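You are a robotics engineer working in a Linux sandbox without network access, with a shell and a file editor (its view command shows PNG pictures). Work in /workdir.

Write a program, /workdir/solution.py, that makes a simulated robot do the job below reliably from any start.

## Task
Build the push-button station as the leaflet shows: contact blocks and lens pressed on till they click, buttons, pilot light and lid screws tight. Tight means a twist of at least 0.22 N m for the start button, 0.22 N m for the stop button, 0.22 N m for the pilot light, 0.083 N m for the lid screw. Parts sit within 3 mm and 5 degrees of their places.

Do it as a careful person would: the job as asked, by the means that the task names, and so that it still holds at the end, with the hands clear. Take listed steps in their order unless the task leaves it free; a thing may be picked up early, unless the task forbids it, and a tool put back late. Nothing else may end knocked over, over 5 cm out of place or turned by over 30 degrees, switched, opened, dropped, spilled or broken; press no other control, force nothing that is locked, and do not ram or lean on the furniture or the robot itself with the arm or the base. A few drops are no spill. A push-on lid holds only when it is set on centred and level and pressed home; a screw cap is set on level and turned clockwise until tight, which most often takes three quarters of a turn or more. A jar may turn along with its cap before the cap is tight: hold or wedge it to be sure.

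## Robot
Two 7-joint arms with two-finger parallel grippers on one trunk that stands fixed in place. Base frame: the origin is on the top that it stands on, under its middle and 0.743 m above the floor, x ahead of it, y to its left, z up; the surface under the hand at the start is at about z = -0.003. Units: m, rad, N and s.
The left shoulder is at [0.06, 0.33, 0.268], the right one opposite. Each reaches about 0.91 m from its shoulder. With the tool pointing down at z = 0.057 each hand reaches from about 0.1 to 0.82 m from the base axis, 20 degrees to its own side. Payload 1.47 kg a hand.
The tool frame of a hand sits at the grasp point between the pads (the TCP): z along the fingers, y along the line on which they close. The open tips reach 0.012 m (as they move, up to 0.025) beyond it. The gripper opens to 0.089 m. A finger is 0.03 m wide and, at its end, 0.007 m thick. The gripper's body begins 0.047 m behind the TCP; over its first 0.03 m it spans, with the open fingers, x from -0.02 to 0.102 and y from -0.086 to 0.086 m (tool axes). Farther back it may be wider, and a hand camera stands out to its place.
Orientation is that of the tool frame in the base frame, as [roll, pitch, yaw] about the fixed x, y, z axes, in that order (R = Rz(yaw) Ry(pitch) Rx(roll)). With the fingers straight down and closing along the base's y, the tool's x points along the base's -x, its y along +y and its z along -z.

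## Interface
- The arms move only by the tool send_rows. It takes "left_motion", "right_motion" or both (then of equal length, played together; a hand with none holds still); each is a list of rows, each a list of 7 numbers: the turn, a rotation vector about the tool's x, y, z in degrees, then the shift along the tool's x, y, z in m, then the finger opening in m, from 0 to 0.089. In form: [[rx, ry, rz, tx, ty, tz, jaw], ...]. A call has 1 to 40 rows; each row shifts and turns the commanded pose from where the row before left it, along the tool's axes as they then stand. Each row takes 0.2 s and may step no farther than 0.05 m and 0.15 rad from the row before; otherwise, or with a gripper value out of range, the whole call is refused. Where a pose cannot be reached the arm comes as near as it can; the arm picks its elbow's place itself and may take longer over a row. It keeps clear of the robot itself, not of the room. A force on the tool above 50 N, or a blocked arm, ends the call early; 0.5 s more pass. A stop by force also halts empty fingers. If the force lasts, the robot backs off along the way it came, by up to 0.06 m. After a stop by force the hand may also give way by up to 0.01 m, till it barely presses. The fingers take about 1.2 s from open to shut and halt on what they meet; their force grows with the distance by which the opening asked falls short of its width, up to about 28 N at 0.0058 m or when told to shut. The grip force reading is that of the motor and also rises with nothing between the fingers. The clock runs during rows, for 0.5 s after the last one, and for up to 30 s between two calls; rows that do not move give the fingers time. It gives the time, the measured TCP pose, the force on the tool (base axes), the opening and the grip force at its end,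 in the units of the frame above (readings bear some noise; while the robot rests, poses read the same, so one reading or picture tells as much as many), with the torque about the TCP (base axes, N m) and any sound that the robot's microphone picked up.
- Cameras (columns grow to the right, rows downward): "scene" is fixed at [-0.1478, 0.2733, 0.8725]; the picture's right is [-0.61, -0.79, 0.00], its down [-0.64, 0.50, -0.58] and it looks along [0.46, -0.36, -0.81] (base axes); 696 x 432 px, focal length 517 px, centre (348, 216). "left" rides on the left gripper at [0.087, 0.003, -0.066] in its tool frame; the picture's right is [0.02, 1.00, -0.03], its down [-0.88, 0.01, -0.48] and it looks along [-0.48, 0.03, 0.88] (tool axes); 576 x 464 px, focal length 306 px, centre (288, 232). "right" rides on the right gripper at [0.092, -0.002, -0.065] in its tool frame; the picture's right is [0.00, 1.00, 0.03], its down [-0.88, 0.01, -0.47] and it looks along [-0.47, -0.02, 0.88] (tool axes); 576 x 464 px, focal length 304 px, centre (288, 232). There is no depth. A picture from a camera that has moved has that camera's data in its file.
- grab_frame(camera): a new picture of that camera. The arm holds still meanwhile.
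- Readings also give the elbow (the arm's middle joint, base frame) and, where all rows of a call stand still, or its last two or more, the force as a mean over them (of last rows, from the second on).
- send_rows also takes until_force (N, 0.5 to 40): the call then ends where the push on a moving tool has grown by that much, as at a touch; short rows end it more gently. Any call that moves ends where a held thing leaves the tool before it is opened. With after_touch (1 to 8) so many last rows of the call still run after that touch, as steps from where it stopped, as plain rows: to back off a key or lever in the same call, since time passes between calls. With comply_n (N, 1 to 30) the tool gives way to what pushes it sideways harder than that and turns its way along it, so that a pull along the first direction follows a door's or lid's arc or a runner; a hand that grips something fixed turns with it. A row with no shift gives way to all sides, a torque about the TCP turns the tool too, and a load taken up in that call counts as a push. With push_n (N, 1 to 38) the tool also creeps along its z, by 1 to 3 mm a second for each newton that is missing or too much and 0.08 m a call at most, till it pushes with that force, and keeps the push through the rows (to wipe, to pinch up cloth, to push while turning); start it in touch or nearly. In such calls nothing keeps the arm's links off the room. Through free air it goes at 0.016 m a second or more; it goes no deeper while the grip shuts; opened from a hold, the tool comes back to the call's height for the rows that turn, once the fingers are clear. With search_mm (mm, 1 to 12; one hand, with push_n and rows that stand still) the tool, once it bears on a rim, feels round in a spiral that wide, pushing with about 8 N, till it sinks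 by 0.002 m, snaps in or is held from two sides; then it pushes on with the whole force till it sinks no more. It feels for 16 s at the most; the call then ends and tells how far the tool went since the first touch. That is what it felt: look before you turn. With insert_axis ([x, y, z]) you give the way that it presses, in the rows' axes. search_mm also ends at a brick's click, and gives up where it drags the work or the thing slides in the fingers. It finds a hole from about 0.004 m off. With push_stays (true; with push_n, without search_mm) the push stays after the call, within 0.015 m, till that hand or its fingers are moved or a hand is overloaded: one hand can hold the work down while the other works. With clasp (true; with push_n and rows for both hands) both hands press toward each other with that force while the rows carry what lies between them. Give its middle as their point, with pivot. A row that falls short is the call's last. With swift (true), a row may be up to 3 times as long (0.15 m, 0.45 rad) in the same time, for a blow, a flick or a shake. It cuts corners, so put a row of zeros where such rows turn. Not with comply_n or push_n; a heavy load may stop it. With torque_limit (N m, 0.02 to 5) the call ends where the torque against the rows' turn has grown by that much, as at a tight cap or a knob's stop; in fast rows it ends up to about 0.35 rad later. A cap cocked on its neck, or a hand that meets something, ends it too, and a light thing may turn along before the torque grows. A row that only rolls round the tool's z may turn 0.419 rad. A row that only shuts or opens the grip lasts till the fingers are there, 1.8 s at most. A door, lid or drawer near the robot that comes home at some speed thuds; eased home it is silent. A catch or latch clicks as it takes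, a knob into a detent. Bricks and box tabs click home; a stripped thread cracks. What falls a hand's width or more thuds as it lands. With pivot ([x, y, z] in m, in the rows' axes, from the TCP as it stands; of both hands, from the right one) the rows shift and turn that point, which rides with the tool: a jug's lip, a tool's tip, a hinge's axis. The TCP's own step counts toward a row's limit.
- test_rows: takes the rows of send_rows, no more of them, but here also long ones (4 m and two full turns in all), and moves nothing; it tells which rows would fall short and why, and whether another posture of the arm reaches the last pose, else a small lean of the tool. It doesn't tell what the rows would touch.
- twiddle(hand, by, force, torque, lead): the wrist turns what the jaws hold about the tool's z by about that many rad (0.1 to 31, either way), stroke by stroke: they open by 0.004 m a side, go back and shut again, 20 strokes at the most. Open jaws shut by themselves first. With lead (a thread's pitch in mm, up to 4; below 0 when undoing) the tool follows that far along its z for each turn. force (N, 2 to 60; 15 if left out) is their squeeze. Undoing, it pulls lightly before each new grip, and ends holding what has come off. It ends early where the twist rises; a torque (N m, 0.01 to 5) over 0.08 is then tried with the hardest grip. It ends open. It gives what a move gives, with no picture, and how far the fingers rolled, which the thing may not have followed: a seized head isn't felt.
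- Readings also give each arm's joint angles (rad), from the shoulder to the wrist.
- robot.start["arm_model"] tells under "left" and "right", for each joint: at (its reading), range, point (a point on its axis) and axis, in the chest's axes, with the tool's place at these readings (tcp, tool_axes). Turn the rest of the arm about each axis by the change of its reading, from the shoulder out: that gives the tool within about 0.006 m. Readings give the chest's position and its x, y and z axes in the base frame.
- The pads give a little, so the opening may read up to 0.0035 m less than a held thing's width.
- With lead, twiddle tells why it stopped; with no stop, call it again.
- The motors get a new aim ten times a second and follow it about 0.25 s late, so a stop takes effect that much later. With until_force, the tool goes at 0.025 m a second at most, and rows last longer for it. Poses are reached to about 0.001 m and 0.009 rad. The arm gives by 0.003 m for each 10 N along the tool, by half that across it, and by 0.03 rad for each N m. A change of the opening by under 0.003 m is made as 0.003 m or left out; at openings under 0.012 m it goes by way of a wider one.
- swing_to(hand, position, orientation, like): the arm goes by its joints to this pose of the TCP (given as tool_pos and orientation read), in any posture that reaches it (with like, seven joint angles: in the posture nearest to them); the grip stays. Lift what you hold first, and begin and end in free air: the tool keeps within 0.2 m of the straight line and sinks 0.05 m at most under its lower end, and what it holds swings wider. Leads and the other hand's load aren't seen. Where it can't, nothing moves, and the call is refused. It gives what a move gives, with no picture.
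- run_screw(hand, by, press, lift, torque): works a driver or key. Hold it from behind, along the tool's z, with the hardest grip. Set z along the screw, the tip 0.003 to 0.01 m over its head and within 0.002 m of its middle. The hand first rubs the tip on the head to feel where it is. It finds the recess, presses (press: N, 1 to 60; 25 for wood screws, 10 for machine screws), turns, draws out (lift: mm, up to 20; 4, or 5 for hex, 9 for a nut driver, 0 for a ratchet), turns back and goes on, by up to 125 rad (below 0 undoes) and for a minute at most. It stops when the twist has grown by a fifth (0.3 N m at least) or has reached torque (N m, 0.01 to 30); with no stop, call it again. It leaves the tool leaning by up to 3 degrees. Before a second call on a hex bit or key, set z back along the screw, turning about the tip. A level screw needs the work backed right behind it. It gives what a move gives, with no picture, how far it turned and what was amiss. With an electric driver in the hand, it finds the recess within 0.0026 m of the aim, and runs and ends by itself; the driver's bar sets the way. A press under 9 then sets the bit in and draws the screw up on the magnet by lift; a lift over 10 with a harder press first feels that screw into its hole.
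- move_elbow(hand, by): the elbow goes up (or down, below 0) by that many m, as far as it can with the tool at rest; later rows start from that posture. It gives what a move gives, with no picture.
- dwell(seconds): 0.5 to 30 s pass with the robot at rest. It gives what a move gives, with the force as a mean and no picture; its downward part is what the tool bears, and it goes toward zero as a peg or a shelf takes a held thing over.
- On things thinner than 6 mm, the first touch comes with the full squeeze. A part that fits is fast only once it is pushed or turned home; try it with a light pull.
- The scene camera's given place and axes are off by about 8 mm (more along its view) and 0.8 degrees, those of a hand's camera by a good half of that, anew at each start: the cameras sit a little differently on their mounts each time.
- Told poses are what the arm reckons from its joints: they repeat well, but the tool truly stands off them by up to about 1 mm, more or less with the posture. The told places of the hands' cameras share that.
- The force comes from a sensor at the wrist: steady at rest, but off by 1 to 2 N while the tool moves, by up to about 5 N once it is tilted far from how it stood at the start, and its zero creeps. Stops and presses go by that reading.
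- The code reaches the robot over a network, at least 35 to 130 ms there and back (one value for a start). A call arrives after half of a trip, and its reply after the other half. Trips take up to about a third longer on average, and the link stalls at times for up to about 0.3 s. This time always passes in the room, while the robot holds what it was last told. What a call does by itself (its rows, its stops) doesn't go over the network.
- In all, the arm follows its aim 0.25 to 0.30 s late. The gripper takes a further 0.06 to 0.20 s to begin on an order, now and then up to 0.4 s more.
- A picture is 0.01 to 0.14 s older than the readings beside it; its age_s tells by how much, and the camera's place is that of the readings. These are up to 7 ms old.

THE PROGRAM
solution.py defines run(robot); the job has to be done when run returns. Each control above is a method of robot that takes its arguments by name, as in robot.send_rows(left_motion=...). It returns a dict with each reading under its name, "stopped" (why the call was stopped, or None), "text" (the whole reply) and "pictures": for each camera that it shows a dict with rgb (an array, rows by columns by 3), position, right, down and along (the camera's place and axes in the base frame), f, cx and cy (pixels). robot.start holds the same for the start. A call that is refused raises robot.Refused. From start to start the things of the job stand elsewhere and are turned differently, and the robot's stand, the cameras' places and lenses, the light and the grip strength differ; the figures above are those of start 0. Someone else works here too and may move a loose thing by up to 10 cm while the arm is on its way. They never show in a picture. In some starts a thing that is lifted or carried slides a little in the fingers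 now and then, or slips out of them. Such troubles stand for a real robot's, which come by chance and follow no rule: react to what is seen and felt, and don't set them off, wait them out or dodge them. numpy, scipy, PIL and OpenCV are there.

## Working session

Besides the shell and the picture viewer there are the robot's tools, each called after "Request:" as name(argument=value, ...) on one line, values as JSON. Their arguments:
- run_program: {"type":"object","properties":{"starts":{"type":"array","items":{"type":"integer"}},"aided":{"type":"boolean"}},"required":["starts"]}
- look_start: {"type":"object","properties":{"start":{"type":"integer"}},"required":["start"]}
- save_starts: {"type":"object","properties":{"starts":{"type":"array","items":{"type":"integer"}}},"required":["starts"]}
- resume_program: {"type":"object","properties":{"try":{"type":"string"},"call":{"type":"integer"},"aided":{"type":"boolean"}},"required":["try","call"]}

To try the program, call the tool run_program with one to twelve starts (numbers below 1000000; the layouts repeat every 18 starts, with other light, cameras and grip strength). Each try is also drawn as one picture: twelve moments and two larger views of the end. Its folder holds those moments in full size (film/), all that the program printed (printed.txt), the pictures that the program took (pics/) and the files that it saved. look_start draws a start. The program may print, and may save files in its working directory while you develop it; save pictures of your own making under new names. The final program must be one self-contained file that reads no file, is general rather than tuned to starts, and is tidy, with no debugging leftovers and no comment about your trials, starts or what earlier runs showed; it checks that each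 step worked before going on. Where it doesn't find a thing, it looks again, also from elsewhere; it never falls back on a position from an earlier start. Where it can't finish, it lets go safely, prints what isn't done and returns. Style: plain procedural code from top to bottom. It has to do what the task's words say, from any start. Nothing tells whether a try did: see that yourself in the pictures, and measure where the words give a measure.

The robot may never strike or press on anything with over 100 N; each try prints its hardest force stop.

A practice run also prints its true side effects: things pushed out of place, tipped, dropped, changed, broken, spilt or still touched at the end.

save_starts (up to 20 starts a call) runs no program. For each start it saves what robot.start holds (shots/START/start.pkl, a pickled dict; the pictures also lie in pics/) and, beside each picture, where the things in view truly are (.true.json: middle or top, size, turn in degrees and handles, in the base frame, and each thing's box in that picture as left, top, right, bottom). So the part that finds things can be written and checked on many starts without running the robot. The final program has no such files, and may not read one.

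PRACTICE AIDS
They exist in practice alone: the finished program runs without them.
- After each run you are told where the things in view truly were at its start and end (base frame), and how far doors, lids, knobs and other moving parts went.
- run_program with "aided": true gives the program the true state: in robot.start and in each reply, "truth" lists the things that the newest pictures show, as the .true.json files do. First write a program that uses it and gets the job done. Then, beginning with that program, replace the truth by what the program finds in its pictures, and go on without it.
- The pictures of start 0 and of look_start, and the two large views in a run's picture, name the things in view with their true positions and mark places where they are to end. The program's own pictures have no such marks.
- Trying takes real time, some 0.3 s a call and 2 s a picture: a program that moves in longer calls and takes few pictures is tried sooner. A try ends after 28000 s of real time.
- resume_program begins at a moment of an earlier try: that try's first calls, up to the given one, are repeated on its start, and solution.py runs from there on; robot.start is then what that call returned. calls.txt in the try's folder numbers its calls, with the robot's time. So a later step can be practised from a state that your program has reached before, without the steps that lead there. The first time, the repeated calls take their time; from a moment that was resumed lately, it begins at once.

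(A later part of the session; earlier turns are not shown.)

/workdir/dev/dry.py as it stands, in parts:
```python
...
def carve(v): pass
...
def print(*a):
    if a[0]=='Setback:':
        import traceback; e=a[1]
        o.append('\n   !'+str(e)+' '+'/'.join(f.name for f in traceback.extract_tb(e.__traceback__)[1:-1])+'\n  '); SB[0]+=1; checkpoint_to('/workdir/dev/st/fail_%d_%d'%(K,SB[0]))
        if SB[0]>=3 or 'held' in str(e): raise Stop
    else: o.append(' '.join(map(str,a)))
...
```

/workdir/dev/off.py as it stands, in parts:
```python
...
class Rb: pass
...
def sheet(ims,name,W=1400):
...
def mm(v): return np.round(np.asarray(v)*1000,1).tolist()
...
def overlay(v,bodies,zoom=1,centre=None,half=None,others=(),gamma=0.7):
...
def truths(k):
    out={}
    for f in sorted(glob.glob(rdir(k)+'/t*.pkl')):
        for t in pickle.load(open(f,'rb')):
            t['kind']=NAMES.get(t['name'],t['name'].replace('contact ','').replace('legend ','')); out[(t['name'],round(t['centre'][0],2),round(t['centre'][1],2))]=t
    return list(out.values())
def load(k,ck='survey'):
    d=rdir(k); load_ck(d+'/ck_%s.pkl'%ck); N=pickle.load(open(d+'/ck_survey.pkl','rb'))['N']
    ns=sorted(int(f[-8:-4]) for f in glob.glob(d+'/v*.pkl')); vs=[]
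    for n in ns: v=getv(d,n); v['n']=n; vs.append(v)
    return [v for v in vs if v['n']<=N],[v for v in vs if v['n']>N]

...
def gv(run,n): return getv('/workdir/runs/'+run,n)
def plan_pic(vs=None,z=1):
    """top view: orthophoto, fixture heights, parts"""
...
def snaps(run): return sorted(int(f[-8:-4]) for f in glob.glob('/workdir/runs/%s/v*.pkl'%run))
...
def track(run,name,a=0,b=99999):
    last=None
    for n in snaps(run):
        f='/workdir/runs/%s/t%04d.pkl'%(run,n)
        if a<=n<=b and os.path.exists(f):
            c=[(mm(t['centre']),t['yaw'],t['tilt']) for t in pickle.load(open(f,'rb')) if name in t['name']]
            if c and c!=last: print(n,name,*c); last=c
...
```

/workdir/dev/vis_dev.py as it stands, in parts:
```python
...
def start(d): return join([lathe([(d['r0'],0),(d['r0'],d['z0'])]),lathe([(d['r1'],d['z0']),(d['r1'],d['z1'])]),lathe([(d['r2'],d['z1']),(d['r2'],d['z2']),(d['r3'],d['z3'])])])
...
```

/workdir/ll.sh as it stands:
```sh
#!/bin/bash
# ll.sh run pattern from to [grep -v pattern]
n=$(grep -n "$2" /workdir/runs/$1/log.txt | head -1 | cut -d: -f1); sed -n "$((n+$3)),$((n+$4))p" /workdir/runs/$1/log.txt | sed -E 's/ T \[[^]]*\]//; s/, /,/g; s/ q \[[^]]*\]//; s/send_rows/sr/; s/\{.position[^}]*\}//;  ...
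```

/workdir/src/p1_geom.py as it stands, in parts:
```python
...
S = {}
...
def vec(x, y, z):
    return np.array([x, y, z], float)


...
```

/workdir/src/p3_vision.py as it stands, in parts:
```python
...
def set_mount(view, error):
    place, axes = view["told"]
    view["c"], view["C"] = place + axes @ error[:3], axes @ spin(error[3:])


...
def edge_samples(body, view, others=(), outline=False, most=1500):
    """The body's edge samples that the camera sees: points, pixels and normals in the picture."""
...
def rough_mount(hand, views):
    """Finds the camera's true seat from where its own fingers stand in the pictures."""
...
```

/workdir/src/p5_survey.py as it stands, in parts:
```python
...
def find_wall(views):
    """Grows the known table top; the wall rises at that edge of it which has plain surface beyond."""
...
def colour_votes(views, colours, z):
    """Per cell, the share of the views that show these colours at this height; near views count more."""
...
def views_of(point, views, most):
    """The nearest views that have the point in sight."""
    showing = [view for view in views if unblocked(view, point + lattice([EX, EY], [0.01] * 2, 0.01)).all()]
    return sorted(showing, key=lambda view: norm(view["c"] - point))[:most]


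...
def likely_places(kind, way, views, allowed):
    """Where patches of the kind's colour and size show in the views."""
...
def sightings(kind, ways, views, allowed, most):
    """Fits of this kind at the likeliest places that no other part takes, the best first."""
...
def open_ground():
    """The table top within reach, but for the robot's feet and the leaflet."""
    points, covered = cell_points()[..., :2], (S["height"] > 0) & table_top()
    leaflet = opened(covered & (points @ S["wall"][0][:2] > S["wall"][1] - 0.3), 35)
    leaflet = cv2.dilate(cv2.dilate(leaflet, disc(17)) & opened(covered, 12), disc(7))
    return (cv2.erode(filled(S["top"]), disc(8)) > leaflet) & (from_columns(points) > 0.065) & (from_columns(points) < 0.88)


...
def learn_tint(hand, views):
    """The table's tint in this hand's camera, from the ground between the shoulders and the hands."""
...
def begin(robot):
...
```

```bash
cd /workdir && cat dev/off.py | head -120; ls runs/055_start122 | head -40; W=170 ./ll.sh 055_start122 "." 1 70
```

```text
import pickle,glob,os,sys,time
for f in ('p1_geom','p2_parts','p3_vision','p4_motion','p5_survey','p6_handle','p7_task'):
    exec(compile(open('/workdir/src/%s.py'%f).read(),f,'exec'))
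class Rb: pass
def load_run(d,start=None):
    r=Rb(); r.start=pickle.load(open(start or d+'/start.pkl','rb')); begin(r)
    vs=[]
    for f in sorted(glob.glob(d+'/v*.pkl')):
        v=make_view(*pickle.load(open(f,'rb'))); v['name']=f[-8:-4]
        t=f[:-9]+'t'+f[-8:]
        if os.path.exists(t): v['truth']=pickle.load(open(t,'rb'))
        vs.append(v)
    return vs
RUNS={0:'/workdir/runs/007_start0',**{k:'/workdir/runs/009_start%d'%k for k in (1,2,3,4,5,6,7,11,12,13,14,17)}}
def sheet(ims,name,W=1400):
    rows=[[]]
    for im in ims:
        im=im[:,:W]
        if im.ndim==2: im=np.dstack([im]*3)
        if sum(i.shape[1] for i in rows[-1])+im.shape[1]>W: rows.append([])
        rows[-1].append(im)
    out=[]
    for r in rows:
        H=max(i.shape[0] for i in r); r=np.hstack([cv2.copyMakeBorder(i,0,H-i.shape[0],0,0,0) for i in r]); out.append(cv2.copyMakeBorder(r,0,0,0,W-r.shape[1],0))
    cv2.imwrite('/workdir/v/'+name+'.png',np.vstack(out)[:,:,::-1])
def load_ck(path):
    d=pickle.load(open(path,'rb')); d.pop('N'); S.update(d); S['shapes']=kit_shapes()
    for p in S['parts']: p['shape']=S['shapes'][p['kind']]
def mm(v): return np.round(np.asarray(v)*1000,1).tolist()
def getv(d,n): return make_view(*pickle.load(open('%s/v%04d.pkl'%(d,n),'rb')))
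def overlay(v,bodies,zoom=1,centre=None,half=None,others=(),gamma=0.7):
    im=(255*(v['rgb']/255.)**gamma).astype(np.uint8)
    x0=y0=0
    if centre is not None:
        c=project(v,np.array(centre)); x0,y0=int(np.clip(c[0]-half,0,576-2*half)),int(np.clip(c[1]-half,0,464-2*half)); im=im[y0:y0+2*half,x0:x0+2*half]
    im=cv2.resize(im,None,fx=zoom,fy=zoom,interpolation=cv2.INTER_CUBIC)
    for b in bodies:
        _,px,_=edge_samples(b,v,[o for o in others if o is not b])
        for u in (px-[x0,y0]+0.5)*zoom-0.5:
            u=np.round(u).astype(int)
            if 0<=u[0]<im.shape[1] and 0<=u[1]<im.shape[0]: im[u[1],u[0]]=(0,255,255)
    return im
def rdir(k): return '/workdir/runs/%s_start%d'%('034' if 1<=k<=9 else '035',k)
NAMES={'button box base':'base','button box lid':'lid','cable grommet':'black grommet','blanking grommet':'white grommet','pilot light':'pilot button','amber lens':'lens','lid screw':'screw','red screwdriver':'driver'}
def truths(k):
    out={}
    for f in sorted(glob.glob(rdir(k)+'/t*.pkl')):
        for t in pickle.load(open(f,'rb')):
            t['kind']=NAMES.get(t['name'],t['name'].replace('contact ','').replace('legend ','')); out[(t['name'],round(t['centre'][0],2),round(t['centre'][1],2))]=t
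    return list(out.values())
def load(k,ck='survey'):
    d=rdir(k); load_ck(d+'/ck_%s.pkl'%ck); N=pickle.load(open(d+'/ck_survey.pkl','rb'))['N']
    ns=sorted(int(f[-8:-4]) for f in glob.glob(d+'/v*.pkl')); vs=[]
    for n in ns: v=getv(d,n); v['n']=n; vs.append(v)
    return [v for v in vs if v['n']<=N],[v for v in vs if v['n']>N]

def load_new(k):
    """old survey checkpoint -> new structure"""
    S.clear(); r=Rb(); r.Refused=KeyError; r.start=pickle.load(open(rdir(k)+'/start.pkl','rb')); begin(r); P=S['parts']; sh=S['shapes']
    vs,cl=load(k); old=S['parts']; S['parts']=P; S['shapes']=sh
    for p in P:
        for o in old:
            if o['kind']==p['kind'] and not o.get('used') and o['t'] is not None: o['used']=1; p.update(t=o['t'],R=o['R'],mark=o['mark']); break
    return vs,cl
_s=open('/workdir/dev/hooks_log.py').read(); _N=[0]
exec(_s[_s.index('class _P'):_s.index('def mm(')])
def log(*a): pass
def ck(run,n): restore(None,'/workdir/runs/%s/ck_%s.gz'%(run,n))
def gv(run,n): return getv('/workdir/runs/'+run,n)
def plan_pic(vs=None,z=1):
    """top view: orthophoto, fixture heights, parts"""
    im=np.zeros(MAP_SIZE[::-1]+(3,),np.float32); w=np.full(MAP_SIZE[::-1],1e-9)
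    for v in vs or []:
        k=(on_map(v,beside_fingers(v),S['table'])>0)*(norm((cell_points()-v['c'])[...,:2])+0.03)**-8
        im+=np.dstack([on_map(v,v['rgb'][...,c],S['table']) for c in range(3)])*k[...,None]; w+=k
    im=np.uint8(255*(im/w[...,None]/255)**.7); F=S['fixtures']; F=F[np.argsort(F[:,2])]
    im[cell_of(F)]=cv2.applyColorMap(np.uint8(np.clip((F[:,2]-S['table'])/0.1,0,1)*255)[:,None],cv2.COLORMAP_JET)[:,0,::-1]
    f=footprints(placed()); im[f>cv2.erode(f,disc(1))]=255
    return cv2.resize(np.ascontiguousarray(im[110:690,60:440].transpose(1,0,2)[::-1,::-1]),None,fx=z,fy=z)
def snaps(run): return sorted(int(f[-8:-4]) for f in glob.glob('/workdir/runs/%s/v*.pkl'%run))
def cks(run): return sorted(int(f.split('ck_')[1][:-3]) for f in glob.glob('/workdir/runs/%s/ck_*.gz'%run))
def ck_at(run,n): ck(run,max(k for k in cks(run) if k<=n))
def track(run,name,a=0,b=99999):
    last=None
    for n in snaps(run):
        f='/workdir/runs/%s/t%04d.pkl'%(run,n)
        if a<=n<=b and os.path.exists(f):
            c=[(mm(t['centre']),t['yaw'],t['tilt']) for t in pickle.load(open(f,'rb')) if name in t['name']]
            if c and c!=last: print(n,name,*c); last=c
def part_of(kind,i=0): return [p for p in S['parts'] if p['kind']==kind][i]
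def true_body(run,n,kind,near=None):
    T=pickle.load(open('/workdir/runs/%s/t%04d.pkl'%(run,n),'rb'))
    T=[t for t in T if NAMES.get(t['name'],t['name'].replace('contact ','').replace('legend ',''))==kind]
    t=min(T,key=lambda t:0 if near is None else norm(t['centre']-near))
    b={'kind':kind,'shape':S['shapes'][kind],'R':turn(EZ,t['yaw']),'t':np.zeros(3)}; b['t']=t['centre']-middle(b); return b
def layout(k):
    restore(None,'/workdir/dev/st/ck_%d.gz'%k); S['resting']={side: spine(side, postures(side, [park_pose(side)])[0][0]) for side in HANDS}
    T=truths(k)
    for p in S['parts']:
        if (k,p['kind']) in ((1,'white grommet'),(8,'black grommet'),(0,'pilot button')):
            t=[t for t in T if t['kind']==p['kind']][0]; p.update(resting(p['kind'],turn(EZ,t['yaw']),np.array(t['centre'])))
    if k==4: part_of('screw',1).update(resting('screw',turn(EZ,-90)@resting_ways('screw')[0],vec(.272,-.254,0)))
    S['in vain']={kind: [] for kind in S['shapes']}; map_fixtures()
calls.txt
ck_133.gz
ck_174.gz
ck_232.gz
ck_321.gz
ck_381.gz
ck_385.gz
ck_397.gz
ck_415.gz
ck_456.gz
ck_469.gz
ck_512.gz
ck_513.gz
ck_514.gz
ck_515.gz
ck_539.gz
ck_562.gz
ck_563.gz
film
film.png
log.txt
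pics
printed.txt
solution.py
start.pkl
t0003.pkl
t0005.pkl
t0007.pkl
t0009.pkl
t0012.pkl
t0014.pkl
t0016.pkl
t0018.pkl
t0021.pkl
t0023.pkl
t0025.pkl
t0027.pkl
t0032.pkl
t0034.pkl
t0036.pkl
2 sr l 5 [336.1,100.3,359.8] F [0.0,-0.2,0.0] w 0.0888 g 0.1
3 snap left 2
4 sr l 13 [337.0,100.1,359.6] F [-0.1,0.0,0.0] w 0.05 g 0.0
5 snap left 4
6 sr l 13 [336.9,100.0,359.8] F [-0.2,0.0,-0.1] w 0.0147 g 0.0
7 snap left 6
8 sr l 13 [336.9,99.9,359.7] F [-0.3,0.1,-0.1] w 0.0888 g 0.1
9 snap left 8
10 sr r 1 [349.7,-302.9,360.1] F [0.0,0.3,0.0] w 0.0888 g 0.1
11 sr r 6 [350.4,-302.8,360.4] F [0.0,0.2,0.4] w 0.0888 g 0.1
12 snap right 11
13 sr r 13 [350.2,-302.8,360.2] F [0.0,0.0,0.3] w 0.05 g 0.1
14 snap right 13
15 sr r 13 [349.9,-302.6,360.2] F [0.1,-0.2,0.2] w 0.0147 g 0.1
16 snap right 15
17 sr r 13 [350.1,-302.8,360.1] F [-0.1,0.0,0.0] w 0.0888 g 0.1
18 snap right 17
19 swing_to r 0  [136.3,-763.6,347.7] F [0.0,0.1,0.1] w 0.0888 g 0.0
20 swing_to l 0  [419.3,218.4,309.8] F [-0.2,-0.3,-0.1] w 0.0888 g 0.1
21 snap left 26
22 swing_to l 0  [181.1,185.4,309.3] F [-0.1,0.2,0.1] w 0.0888 g 0.0
23 snap left 28
24 swing_to l 0  [449.4,10.1,309.9] F [-0.2,-0.1,0.2] w 0.0888 g 0.1
25 snap left 30
26 swing_to l 0  [272.3,24.9,309.8] F [-0.3,-0.2,0.2] w 0.0888 g 0.0
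27 snap left 34
28 swing_to l 0  [453.5,420.6,321.9] F [-0.2,0.1,-0.1] w 0.0888 g 0.1
29 swing_to l 0  [137.3,763.5,348.3] F [0.0,0.0,0.2] w 0.0888 g 0.0
30 swing_to r 0  [476.6,-530.5,327.2] F [0.0,0.1,-0.1] w 0.0888 g 0.0
31 swing_to r 0  [485.7,-93.3,309.6] F [0.1,0.7,-0.8] w 0.0888 g 0.1
32 snap right 40
33 swing_to r 0  [248.2,-127.5,309.3] F [0.0,0.7,-0.6] w 0.0888 g 0.2
34 snap right 42
35 swing_to r 0  [277.1,-335.9,309.8] F [0.0,0.4,-0.9] w 0.0888 g 0.1
36 snap right 44
37 swing_to r 0  [306.7,-543.2,308.7] F [0.1,0.6,-0.8] w 0.0888 g 0.0
38 snap right 46
== calibrate  cpu 7
39 swing_to r 0  [136.0,-763.1,348.1] F [0.2,0.1,0.3] w 0.0888 g 0.0
40 swing_to l 0  [379.8,516.3,362.9] F [-0.1,0.0,-0.1] w 0.0888 g 0.1
41 swing_to l 0  [341.1,218.5,364.1] F [-0.2,-0.1,0.2] w 0.0888 g 0.2
42 swing_to l 0  [-81.8,187.9,337.1] F [-0.5,0.0,0.4] w 0.0888 g 0.1
43 sr l 3 [-98.7,218.5,268.0] F [-0.6,-0.1,0.4] w 0.0888 g 0.0
44 snap left 163
45 sr l 3 [-80.5,186.5,337.7] F [-0.5,-0.3,0.2] w 0.0888 g 0.1
46 swing_to l 0  [173.3,169.7,325.7] F [-0.4,-0.1,0.1] w 0.0888 g 0.0
47 swing_to l 0  [246.4,417.8,322.4] F [-0.5,0.1,0.3] w 0.0888 g 0.1
48 swing_to l 0  [9.0,556.5,327.5] F [-0.6,0.2,0.2] w 0.0888 g 0.3
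49 swing_to l 0  [-210.2,349.1,337.0] F [-0.6,0.2,0.3] w 0.0888 g 0.0
50 sr l 3 [-209.6,350.3,245.3] F [-0.4,0.4,0.2] w 0.0888 g 0.1
51 snap left 170
!! Setback: the lid was not found
52 sr l 1 [-209.2,350.3,267.6] F [-0.7,0.3,0.4] w 0.0888 g 0.1
53 swing_to l 0  [46.1,570.4,267.1] F [-0.7,0.1,0.3] w 0.0888 g 0.0
54 swing_to l 0  [320.2,393.1,310.2] F [-0.5,0.1,0.1] w 0.0888 g 0.0
55 snap left 192
56 swing_to l 0  [172.8,354.7,326.4] F [-0.5,-0.3,0.3] w 0.0888 g 0.1
57 snap left 194
58 swing_to l 0  [410.6,155.7,310.2] F [-0.4,-0.4,0.0] w 0.0888 g 0.1
59 snap left 196
60 swing_to l 0  [171.2,134.4,309.4] F [-0.2,0.2,0.1] w 0.0888 g 0.1
61 snap left 198
62 swing_to l 0  [370.4,410.6,337.0] F [-0.2,-0.2,0.0] w 0.0888 g 0.0
63 swing_to l 0  [137.8,762.8,348.1] F [-0.1,-0.1,0.3] w 0.0888 g 0.1
64 swing_to r 0  [478.1,-466.9,324.8] F [-0.1,0.0,-0.1] w 0.0888 g 0.0
65 swing_to r 0  [379.8,-26.5,309.8] F [0.0,0.4,-0.2] w 0.0888 g 0.2
66 snap right 203
67 swing_to r 0  [188.7,-98.5,309.7] F [0.0,-0.1,0.4] w 0.0888 g 0.0
68 snap right 207
69 swing_to r 0  [423.1,-243.4,309.8] F [0.1,0.3,-0.4] w 0.0888 g 0.0
```

```bash
cd /workdir && export OMP_NUM_THREADS=1 OPENBLAS_NUM_THREADS=1 && cat > dev/y1.py <<'EOF'
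exec(open('/workdir/dev/off.py').read())
run='055_start122'
r=Rb(); r.start=pickle.load(open('/workdir/runs/%s/start.pkl'%run,'rb')); begin(r)
ns=[n for n in snaps(run) if n<=38]
views=[]
for hand,nn in (('left',ns[:4]),('right',ns[4:8])):
    vs=[gv(run,n) for n in nn]; rough_mount(hand,vs)
    for v in vs: set_mount(v,S['mount'][hand])
    learn_tint(hand,vs); views+=vs
    print(hand,S['mount'][hand],S['tint'][hand])
find_wall(views)
views+=[gv(run,n) for n in ns[8:]]
find_wall(views)
for v in views: carve(v)
print(S['wall'])
og=open_ground()
for S['scale'] in (0.95,1,1.05):
    print(mm(likely_places('lid',np.eye(3),views,og)[:5]))
    for f in sightings('lid',[np.eye(3)],views,og,2): print(S['scale'],mm(f['t']),f['mark'],f['merit'])
track(run,'box lid',0,38); track(run,'box base',0,38)
im=plan_pic(views)
m=lambda a: np.ascontiguousarray(np.uint8(a)[110:690,60:440].T[::-1,::-1])
sheet([im,m(og*255),m(S['top']*255),m(colour_votes(views,['yellow'],0.025)*255)],'a',1200)
EOF
python3 dev/y1.py
```

```text
left [-0.0007   0.003    0.00272  0.       0.       0.     ] [-0.05787628 -0.08407691]
right [-0.001  -0.0003  0.      0.      0.      0.    ] [-0.07516325 -0.06550066]
(array([0.9961947 , 0.08715574, 0.        ]), np.float64(0.7105272969073773))
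[[364.0, 154.0, 12.3], [-150.0, 294.0, 12.3], [346.0, 536.0, 12.3], [378.0, -474.0, 12.3], [174.0, 516.0, 12.3]]
0.95 [-184.1, 286.8, -5.0] 0.6079570011355352 0.3371148285558523
0.95 [363.4, 157.5, -4.8] 0.2796307017090708 0.08850967542634569
[[364.0, 154.0, 13.2], [-150.0, 294.0, 13.2], [342.0, 536.0, 13.2], [378.0, -472.0, 13.2], [190.0, 518.0, 13.2]]
1 [365.1, 157.7, -4.6] 0.386130005580453 0.23473441299257053
1 [-162.0, 271.5, -5.0] 0.14351575640734965 0.07479583477424165
[[364.0, 154.0, 14.1], [-150.0, 294.0, 14.1], [336.0, 534.0, 14.1], [-98.0, -158.0, 14.1], [-150.0, 94.0, 14.1]]
1.05 [366.1, 160.0, -5.3] 0.3351967159287181 0.24145430952347274
1.05 [-153.7, 278.3, -5.0] 0.13641052702818307 0.07888695363524427
3 box lid ([364.0, 156.0, 13.0], 89.0, 0)
3 box base ([281.0, -101.0, 22.0], -81.0, 0)
```

View /workdir/v/a.png

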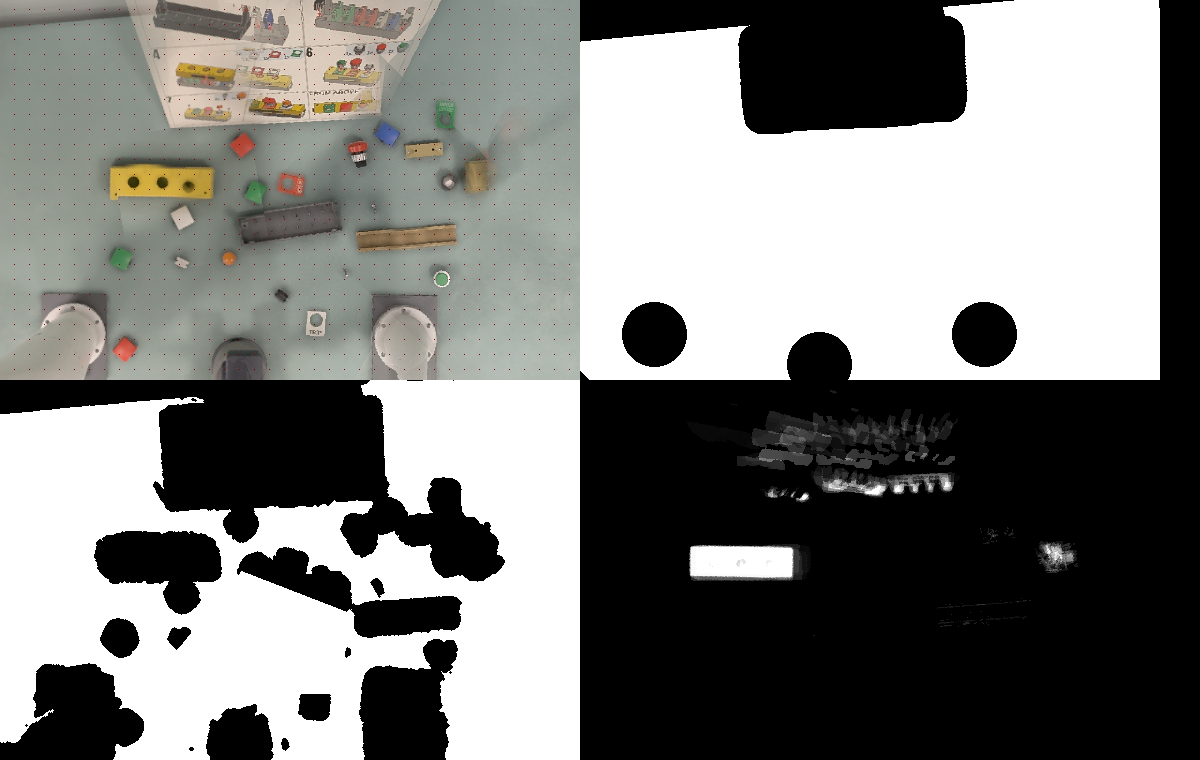

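```bash
cd /workdir && grep -n "def judge" -A32 src/p3_vision.py; grep -n "def fine_mount" -A32 src/p3_vision.py; export OMP_NUM_THREADS=1 OPENBLAS_NUM_THREADS=1; cat >> dev/y1.py <<'EOF'
S['scale']=.95
f=sightings('lid',[np.eye(3)],views,og,2)[0]
near=views_of(vec(-.15,.294,.0123),views,3)
print(len(near),[len(edge_samples(f,v,[])[1]) for v in near])
sheet([overlay(v,[f]) for v in near],'a',1200)
P=np.array([t['centre'] for k in range(18) for t in truths(k) if t['kind'] in S['shapes']])
print(mm(P[np.argsort(P[:,0])[:12]]))
EOF
python3 dev/y1.py | tail -2
```

```text
202:def judge(body, views, others=()):
203-    """From 0 to 1: how well the body's edges and colours agree with the views."""
204-    marks = [0.0]
205-    for view in views:
206-        weight = edge_terms(body, view, 3, others)[2]
207-        colour = colour_scores(view, skin_samples(body, view, others), np.zeros((1, 3)))[0]
208-        marks.append(weight.sum() / (len(weight) + 3) * colour)
209-    return sum(marks) / max(len(views), 1)
210-
211-
212-def surround(body, views, colour):
213-    """The share of a thin band round the body's outline that shows this colour."""
214-    shares = []
215-    for view in views:
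216-        mask = np.zeros(view["rgb"].shape[:2], np.uint8)
217-        pixels = np.clip(project(view, to_world(body, body["shape"]["cloud"])), -999, 1999)
218-        cv2.fillConvexPoly(mask, cv2.convexHull(np.int32(pixels + 0.5)), 1)
219-        band = paint(view)[cv2.dilate(mask, disc(7)) > cv2.dilate(mask, disc(4))]
220-        shares.append(np.sum(band & bit(colour) > 0) / (np.sum(band > 0) + 1))
221-    return np.mean(shares)
222-
223-
224-def best_shift(body, views, shifts, blur, others=()):
225-    """The shift after which the body agrees best with the views, and how well."""
226-    score = np.zeros(len(shifts))
227-    for view in views:
228-        points, _, normal = edge_samples(body, view, others, most=120)
229-        colour = colour_scores(view, skin_samples(body, view, others, 80), shifts)
230-        score += (edge_scores(view, points, normal, shifts, blur) + 0.3) * colour
231-    return shifts[score.argmax()], score.max()
232-
233-
234-def rough_mount(hand, views):
248:def fine_mount(hand, views, bodies, reaches=(4, 4, 3, 3, 3, 2, 2, 2, 1, 1)):
249-    """Fits the camera's seat, the kit's scale and the poses of upright bodies to the hand's views."""
250-    size, views = 7 + 4 * len(bodies), [view for view in views if view["hand"] == hand]
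251-    fingers = [finger_body(view) for view in views]
252-    for reach in reaches:
253-        hessian, gradient = np.diag([1e4] * 6 + [10.0] * (size - 6)), np.zeros(size)
254-        for view, own in zip(views, fingers):
255-            for k, body in enumerate(bodies + [own]):
256-                points, offset, weight, rate = edge_terms(body, view, reach)
257-                jacobian = np.zeros((len(points), size))
258-                jacobian[:, :6] = -np.c_[rate @ view["C"], np.cross(points - view["c"], rate) @ view["C"]]
259-                if body is not own:
260-                    arm = points - body["t"]
261-                    jacobian[:, 6] = np.sum(rate * arm, 1) / S["scale"]
262-                    jacobian[:, 7 + 4 * k:11 + 4 * k] = np.c_[rate, np.cross(arm, rate)[:, 2]]
263-                hessian += jacobian.T @ (jacobian * weight[:, None])
264-                gradient += jacobian.T @ (weight * offset)
265-        step = np.linalg.solve(hessian, gradient)
266-        S["mount"][hand], S["scale"] = S["mount"][hand] + step[:6], S["scale"] + step[6]
267-        for body, change in zip(bodies, step[7:].reshape(-1, 4)):
268-            body["t"], body["R"] = body["t"] + change[:3], spin(EZ * change[3]) @ body["R"]
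269-        for view in views:
270-            set_mount(view, S["mount"][hand])
1 [65]
[[30.0, 227.0, 0.0], [65.0, -470.0, 1.0], [65.0, -234.0, -2.0], [66.0, 156.0, 1.0], [68.0, 150.0, -3.0], [70.0, -218.0, 5.0], [71.0, 227.0, -3.0], [75.0, -165.0, 3.0], [80.0, 47.0, -1.0], [83.0, 190.0, 5.0], [85.0, -152.0, -4.0], [86.0, 73.0, -2.0]]
```

View /workdir/v/a.png

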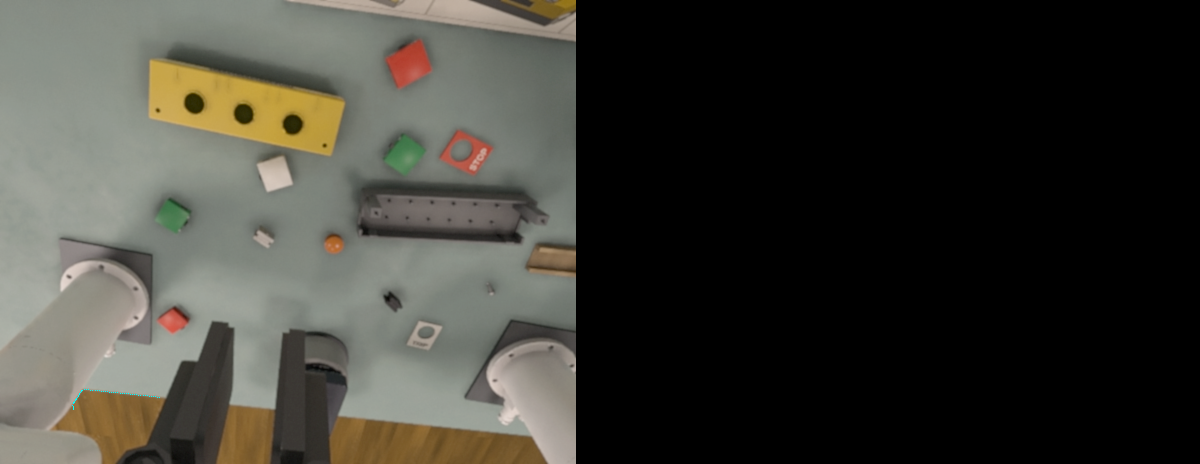

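```bash
cd /workdir && W=140 ./ll.sh 055_start99 "." 1 99999 | awk '/^1036 /{f=1} f' | head -150
```

```text
1036 sr l 1 [333.7,107.6,97.6] F [0.6,0.3,0.6] w 0.0094 g 28.4
1037 sr l 1 {uf7.0} [333.5,107.6,87.7] F [0.3,0.1,0.2] w 0.0094 g 27.9
1038 sr l 9 {uf4.0} [334.1,107.8,79.5] F [0.4,0.5,0.0] w 0.0094 g 27.8
   # over screw [-0.5,0.4,8.6] 
1039 sr l 1 [334.0,107.9,79.4] F [0.6,0.3,-0.1] w 0.0158 g 0.1
1040 sr l 4 [333.6,107.9,139.2] F [0.7,0.1,0.0] w 0.0158 g 0.1
1041 snap left 2910
   # over screw [0.5,-0.7,-0.0] seen
   # sits screw True 1 0.3
   # TRUE [('button box b',[271.0,17.0,23.0],-107.0,0),('lid screw',[317.0,99.0,53.0],12.0,0)]
CHECKPOINT 1041
== install screw cpu 220
   # plancpu 2.7
1042 swing_to l 0  [422.3,477.3,205.5] F [0.5,0.4,-0.2] w 0.0158 g 0.2
1043 swing_to l 0  [137.5,762.7,347.1] F [0.4,0.6,0.4] w 0.0158 g 0.1
1044 swing_to r 0  [142.8,-457.6,99.9] F [-0.5,0.1,-0.7] w 0.0457 g 0.0
1045 snap right 2921
   # refit screw [0.0,0.4,0.0] -2.8 0.43
   # take screw 11.26 right [128.3,-402.5,-1.3] grip [-26.3,-2.0,13.3] w 18.2 lean 31 31 to [381.8,-100.3,-2.8]
1046 sr r 1 [154.4,-467.2,114.9] F [-0.8,-0.2,-0.9] w 0.0457 g 0.0
1047 swing_to r 0  [148.3,-420.6,115.1] F [-0.9,-0.2,-0.7] w 0.0457 g 0.0
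1048 sr r 1 [134.9,-409.8,98.6] F [-0.9,-0.1,-0.9] w 0.0457 g 0.1 right hand out of reach,approached as far as the arm can: row 1 (row 1: th
1049 sr r 1 [134.9,-409.8,98.7] F [-0.9,-0.2,-0.9] w 0.0457 g 0.0 right hand out of reach,approached as far as the arm can: row 1 (row 1: th
1050 sr r 1 [134.9,-409.8,98.7] F [-0.9,-0.1,-0.8] w 0.0457 g 0.1 right hand out of reach,approached as far as the arm can: row 1 (row 1: th
1051 sr r 1 [134.9,-409.8,98.7] F [-0.8,-0.2,-0.8] w 0.0457 g 0.1 right hand out of reach,approached as far as the arm can: row 1 (row 1: th
1052 sr r 1 [134.9,-409.8,98.7] F [-0.8,-0.2,-0.7] w 0.0457 g 0.1 right hand out of reach,approached as far as the arm can: row 1 (row 1: th
1053 sr r 1 [134.9,-409.8,98.6] F [-0.8,0.0,-0.9] w 0.0266 g 0.0
1054 snap right 2929
   # refit screw [1.1,-0.4,0.0] 4.5 0.42
1055 sr r 1 {uf7} [134.4,-409.2,95.0] F [-0.8,-0.1,-0.8] w 0.0266 g 0.2 right hand out of reach,approached as far as the arm can: row 1 (row
1056 sr r 7 {uf7.0} [134.5,-409.3,95.1] F [-0.8,-0.1,-0.9] w 0.0266 g 0.0 right hand out of reach,approached as far as the arm can: row 1 (r
1057 sr r 1 [134.5,-409.2,95.1] F [-0.8,-0.1,-0.8] w 0.0266 g 0.0 right hand out of reach,approached as far as the arm can: row 1 (row 1: th
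!! Setback: the fingers did not get to the screw
CHECKPOINT 1057
== install screw cpu 225
1058 sr r 5 [134.5,-409.0,145.5] F [-1.0,-0.4,-0.6] w 0.0266 g 0.0
   # plancpu 4.4
1059 swing_to r 0  [144.5,-457.8,102.3] F [-0.7,0.3,-0.9] w 0.0266 g 0.1
1060 snap right 2941
   # refit screw [-0.3,0.3,-0.0] -0.5 0.54
   # take screw 10.83 right [128.7,-402.1,0.2] grip [-25.3,-1.4,13.4] w 18.2 lean 31 31 to [379.1,-103.2,-2.8]
- swing_to REFUSED it found no way there; nothing moved [129.5,-403.2,90.9] [-0.89,-0.63,-0.0,3.01,0.03,1.3,0.05]
1061 swing_to r 0  [140.3,-427.8,96.9] F [-0.8,0.0,-0.6] w 0.0266 g 0.0
- swing_to REFUSED it found no way there; nothing moved [129.5,-403.2,90.9] [-0.89,-0.63,-0.0,3.01,0.03,1.3,0.05]
1062 sr r 11 [131.6,-407.5,92.1] F [-0.8,-0.5,-0.8] w 0.0266 g 0.0 right hand out of reach,approached as far as the arm can: row 10 (row 10:
1063 sr r 2 [131.7,-407.5,92.1] F [-0.7,-0.3,-0.8] w 0.0266 g 0.0 right hand out of reach,approached as far as the arm can: row 1 (row 1: th
1064 sr r 2 [131.7,-407.5,92.1] F [-0.6,-0.3,-0.9] w 0.0266 g 0.1 right hand out of reach,approached as far as the arm can: row 1 (row 1: th
1065 sr r 2 [131.6,-407.5,92.1] F [-0.6,-0.3,-0.7] w 0.0266 g 0.1 right hand out of reach,approached as far as the arm can: row 1 (row 1: th
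1066 sr r 2 [131.7,-407.5,92.1] F [-0.6,-0.3,-0.8] w 0.0266 g 0.0 right hand out of reach,approached as far as the arm can: row 1 (row 1: th
!! Setback: the right arm did not get through
CHECKPOINT 1066
== install screw cpu 234
1067 sr r 5 [131.5,-407.0,142.6] F [-0.7,-0.1,-0.9] w 0.0266 g 0.0
   # plancpu 4.3
1068 swing_to r 0  [143.6,-456.8,101.8] F [-0.5,0.0,-0.7] w 0.0266 g 0.0
1069 snap right 2961
   # refit screw [-0.2,0.2,-0.0] -3.5 0.48
   # take screw 13.67 right [128.8,-402.3,0.2] grip [-24.8,-6.6,13.4] w 18.3 lean 42 42 to [402.5,-196.7,-2.8]
1070 sr r 1 [154.1,-465.3,115.5] F [-0.8,-0.1,-1.1] w 0.0266 g 0.1
1071 swing_to r 0  [151.2,-424.1,115.3] F [-0.7,-0.1,-0.8] w 0.0266 g 0.1
1072 sr r 1 [132.4,-408.1,90.6] F [-0.9,0.1,-0.7] w 0.0266 g 0.1
1073 sr r 1 [132.3,-407.9,90.6] F [-0.9,-0.1,-1.0] w 0.0227 g 0.1
1074 snap right 2969
   # refit screw [-0.8,-0.5,-0.0] -0.0 0.45
1075 sr r 1 {uf7} [131.5,-408.0,71.0] F [-0.7,0.0,-0.9] w 0.0227 g 0.1
1076 sr r 5 {uf7.0} [131.7,-408.3,28.8] F [-1.1,0.1,-1.0] w 0.0227 g 0.0
1077 sr r 7 {uf4.0} [131.5,-408.5,24.0] F [-0.8,-0.2,-0.4] w 0.0227 g 0.0 @7 TOUCH
1078 sr r 1 [131.5,-408.3,24.0] F [-1.2,-0.1,-0.4] w 0.0227 g 0.1
1079 sr r 1 [131.7,-408.5,24.2] F [-0.8,-0.4,0.2] w 0.0187 g 27.7
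1080 sr LOST None None [([137.5,762.7,347.4],0.0158),([131.3,-407.9,41.6],0.004)]
!! Setback: the screw slipped out of the fingers
CHECKPOINT 1080
== install screw cpu 242
1081 sr r 1 [131.3,-408.3,40.9] F [-0.7,-0.2,-0.9] w 0.014 g 0.1
1082 sr r 6 [131.3,-408.3,40.9] F [-0.7,-0.3,-0.8] w 0.014 g 0.0 right hand out of reach,approached as far as the arm can: row 1 (row 1: the
1083 sr r 2 [165.3,-436.6,85.6] F [-0.7,-0.6,-0.9] w 0.014 g 0.2
1084 swing_to r 0  [139.4,-461.8,196.8] F [-0.7,-0.3,-1.1] w 0.014 g 0.1
1085 snap right 2978
1086 swing_to r 0  [174.8,-440.7,196.1] F [-0.7,-0.3,-0.9] w 0.014 g 0.0
1087 snap right 2979
1088 swing_to r 0  [184.6,-478.2,183.0] F [-1.0,0.0,-0.7] w 0.014 g 0.1
1089 snap right 2982
1090 swing_to r 0  [-75.7,-411.1,84.8] F [-0.2,0.3,-0.8] w 0.014 g 0.0
1091 sr r 1 [-82.8,-397.8,70.6] F [-0.2,0.2,-0.7] w 0.014 g 0.1
1092 snap right 2990
   # inspect screw [-28.5,-384.7,-1.3] 0.19 [-27.8,-384.6,-1.3] [-0.98,-0.0,0.17] cpu 0.4
1093 sr r 1 [-75.2,-410.4,85.3] F [-0.3,0.1,-1.0] w 0.014 g 0.2
1094 swing_to r 0  [284.4,-502.3,87.3] F [-0.6,0.2,-0.8] w 0.014 g 0.1
1095 snap right 2993
1096 sr r 3 [284.0,-502.5,185.2] F [-0.8,0.1,-0.6] w 0.014 g 0.2
1097 swing_to r 0  [305.3,-489.1,185.3] F [-0.8,0.2,-0.7] w 0.014 g 0.1
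1098 sr r 3 [305.5,-489.5,87.6] F [-0.6,-0.2,-0.8] w 0.014 g 0.0
1099 snap right 2996
1100 sr r 5 [304.9,-489.2,245.2] F [-0.7,-0.1,-0.6] w 0.014 g 0.0
1101 swing_to r 0  [273.5,-486.4,245.1] F [-0.6,-0.1,-0.7] w 0.014 g 0.0
1102 sr r 5 [273.0,-486.4,89.0] F [-0.7,0.0,-0.1] w 0.014 g 0.1
1103 snap right 3000
   # inspect screw [286.4,-483.0,-1.3] 0.15 [281.8,-502.7,-1.3] [-0.98,-0.0,0.17] cpu 0.9
1104 sr r 5 [272.5,-486.9,244.6] F [-1.0,0.0,-0.8] w 0.014 g 0.1
1105 swing_to r 0  [199.7,-166.5,245.1] F [-0.7,0.3,-0.4] w 0.014 g 0.1
1106 sr r 4 [137.9,-219.3,163.9] F [-0.8,0.2,-0.5] w 0.014 g 0.0
1107 snap right 3005
1108 swing_to r 0  [181.7,-286.2,151.9] F [-1.0,-0.1,-0.6] w 0.014 g 0.1
1109 snap right 3008
1110 swing_to r 0  [115.0,-178.6,151.6] F [-0.7,-0.1,-0.7] w 0.014 g 0.1
1111 snap right 3009
   # inspect screw [84.3,-271.8,-1.3] 0.37 [79.1,-276.9,-1.2] [-0.98,0.0,0.17] cpu 1.0
1112 swing_to r 0  [480.7,-131.2,311.7] F [-0.7,0.3,-0.6] w 0.014 g 0.1
1113 snap right 3021
1114 swing_to r 0  [188.6,-125.6,311.6] F [-0.5,0.3,-0.4] w 0.014 g 0.1
1115 snap right 3022
1116 swing_to r 0  [403.2,-363.5,312.5] F [-0.8,0.3,-0.5] w 0.014 g 0.1
1117 snap right 3024
1118 swing_to r 0  [232.9,-332.5,312.3] F [-0.9,0.5,-0.6] w 0.014 g 0.1
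1119 snap right 3026
1120 swing_to r 0  [465.9,-551.1,312.1] F [-1.0,0.2,-0.6] w 0.014 g 0.1
1121 snap right 3028
1122 swing_to r 0  [225.3,-542.5,312.7] F [-0.9,-0.1,-0.6] w 0.014 g 0.1
1123 snap right 3029
1124 swing_to r 0  [136.6,-763.7,348.0] F [-0.5,0.1,-0.6] w 0.014 g 0.1
1125 swing_to l 0  [432.3,552.0,326.5] F [0.4,0.2,0.4] w 0.0158 g 0.1
1126 swing_to l 0  [472.3,194.5,315.7] F [0.6,0.6,0.7] w 0.0158 g 0.0
1127 snap left 3034
1128 swing_to l 0  [233.1,203.1,316.3] F [0.3,0.6,0.4] w 0.0158 g 0.1
1129 snap left 3036
1130 swing_to l 0  [465.9,-15.8,316.0] F [0.3,0.8,0.5] w 0.0158 g 0.1
1131 snap left 3038
1132 swing_to l 0  [272.8,42.4,316.0] F [0.3,0.4,0.8] w 0.0158 g 0.0
1133 snap left 3041
1134 swing_to l 0  [444.8,427.0,324.1] F [0.3,0.3,0.4] w 0.0158 g 0.1
1135 swing_to l 0  [137.7,762.7,347.9] F [0.4,0.5,-0.1] w 0.0158 g 0.0
1136 swing_to r 0  [290.0,-345.1,144.9] F [-0.9,0.3,-0.7] w 0.014 g 0.2
1137 sr r 2 [288.0,-345.2,88.5] F [-0.6,0.0,-0.6] w 0.014 g 0.0
1138 snap right 3058
1139 swing_to r 0  [316.6,-356.6,84.9] F [-0.9,0.0,-0.7] w 0.014 g 0.0
1140 sr r 1 [316.3,-356.3,81.8] F [-0.8,0.1,-0.8] w 0.014 g 0.1
1141 snap right 3060
1142 swing_to r 0  [293.4,-295.2,85.1] F [-0.7,0.0,-0.5] w 0.014 g 0.0
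1143 sr r 1 [293.9,-294.7,81.6] F [-0.7,0.3,-1.1] w 0.014 g 0.0
1144 snap right 3063
   # inspect screw [287.2,-332.0,-1.3] 0.12 [287.0,-335.5,-1.3] [-0.98,-0.0,0.17] cpu 0.9
1145 swing_to r 0  [264.0,-535.0,85.7] F [-0.4,-0.1,-0.6] w 0.014 g 0.0
1146 sr r 1 [264.3,-535.6,81.0] F [-0.6,0.1,-0.8] w 0.014 g 0.0
1147 snap right 3068
1148 sr r 5 [263.7,-535.5,245.3] F [-0.6,0.0,-0.8] w 0.014 g 0.1
1149 swing_to r 0  [297.7,-488.3,245.4] F [-0.7,-0.2,-0.8] w 0.014 g 0.1
1150 sr r 5 [297.4,-488.2,87.4] F [-0.7,0.1,-0.6] w 0.014 g 0.0
1151 snap right 3072
1152 swing_to r 0  [278.7,-483.1,87.6] F [-0.3,-0.2,-0.7] w 0.014 g 0.1
1153 snap right 3073
```

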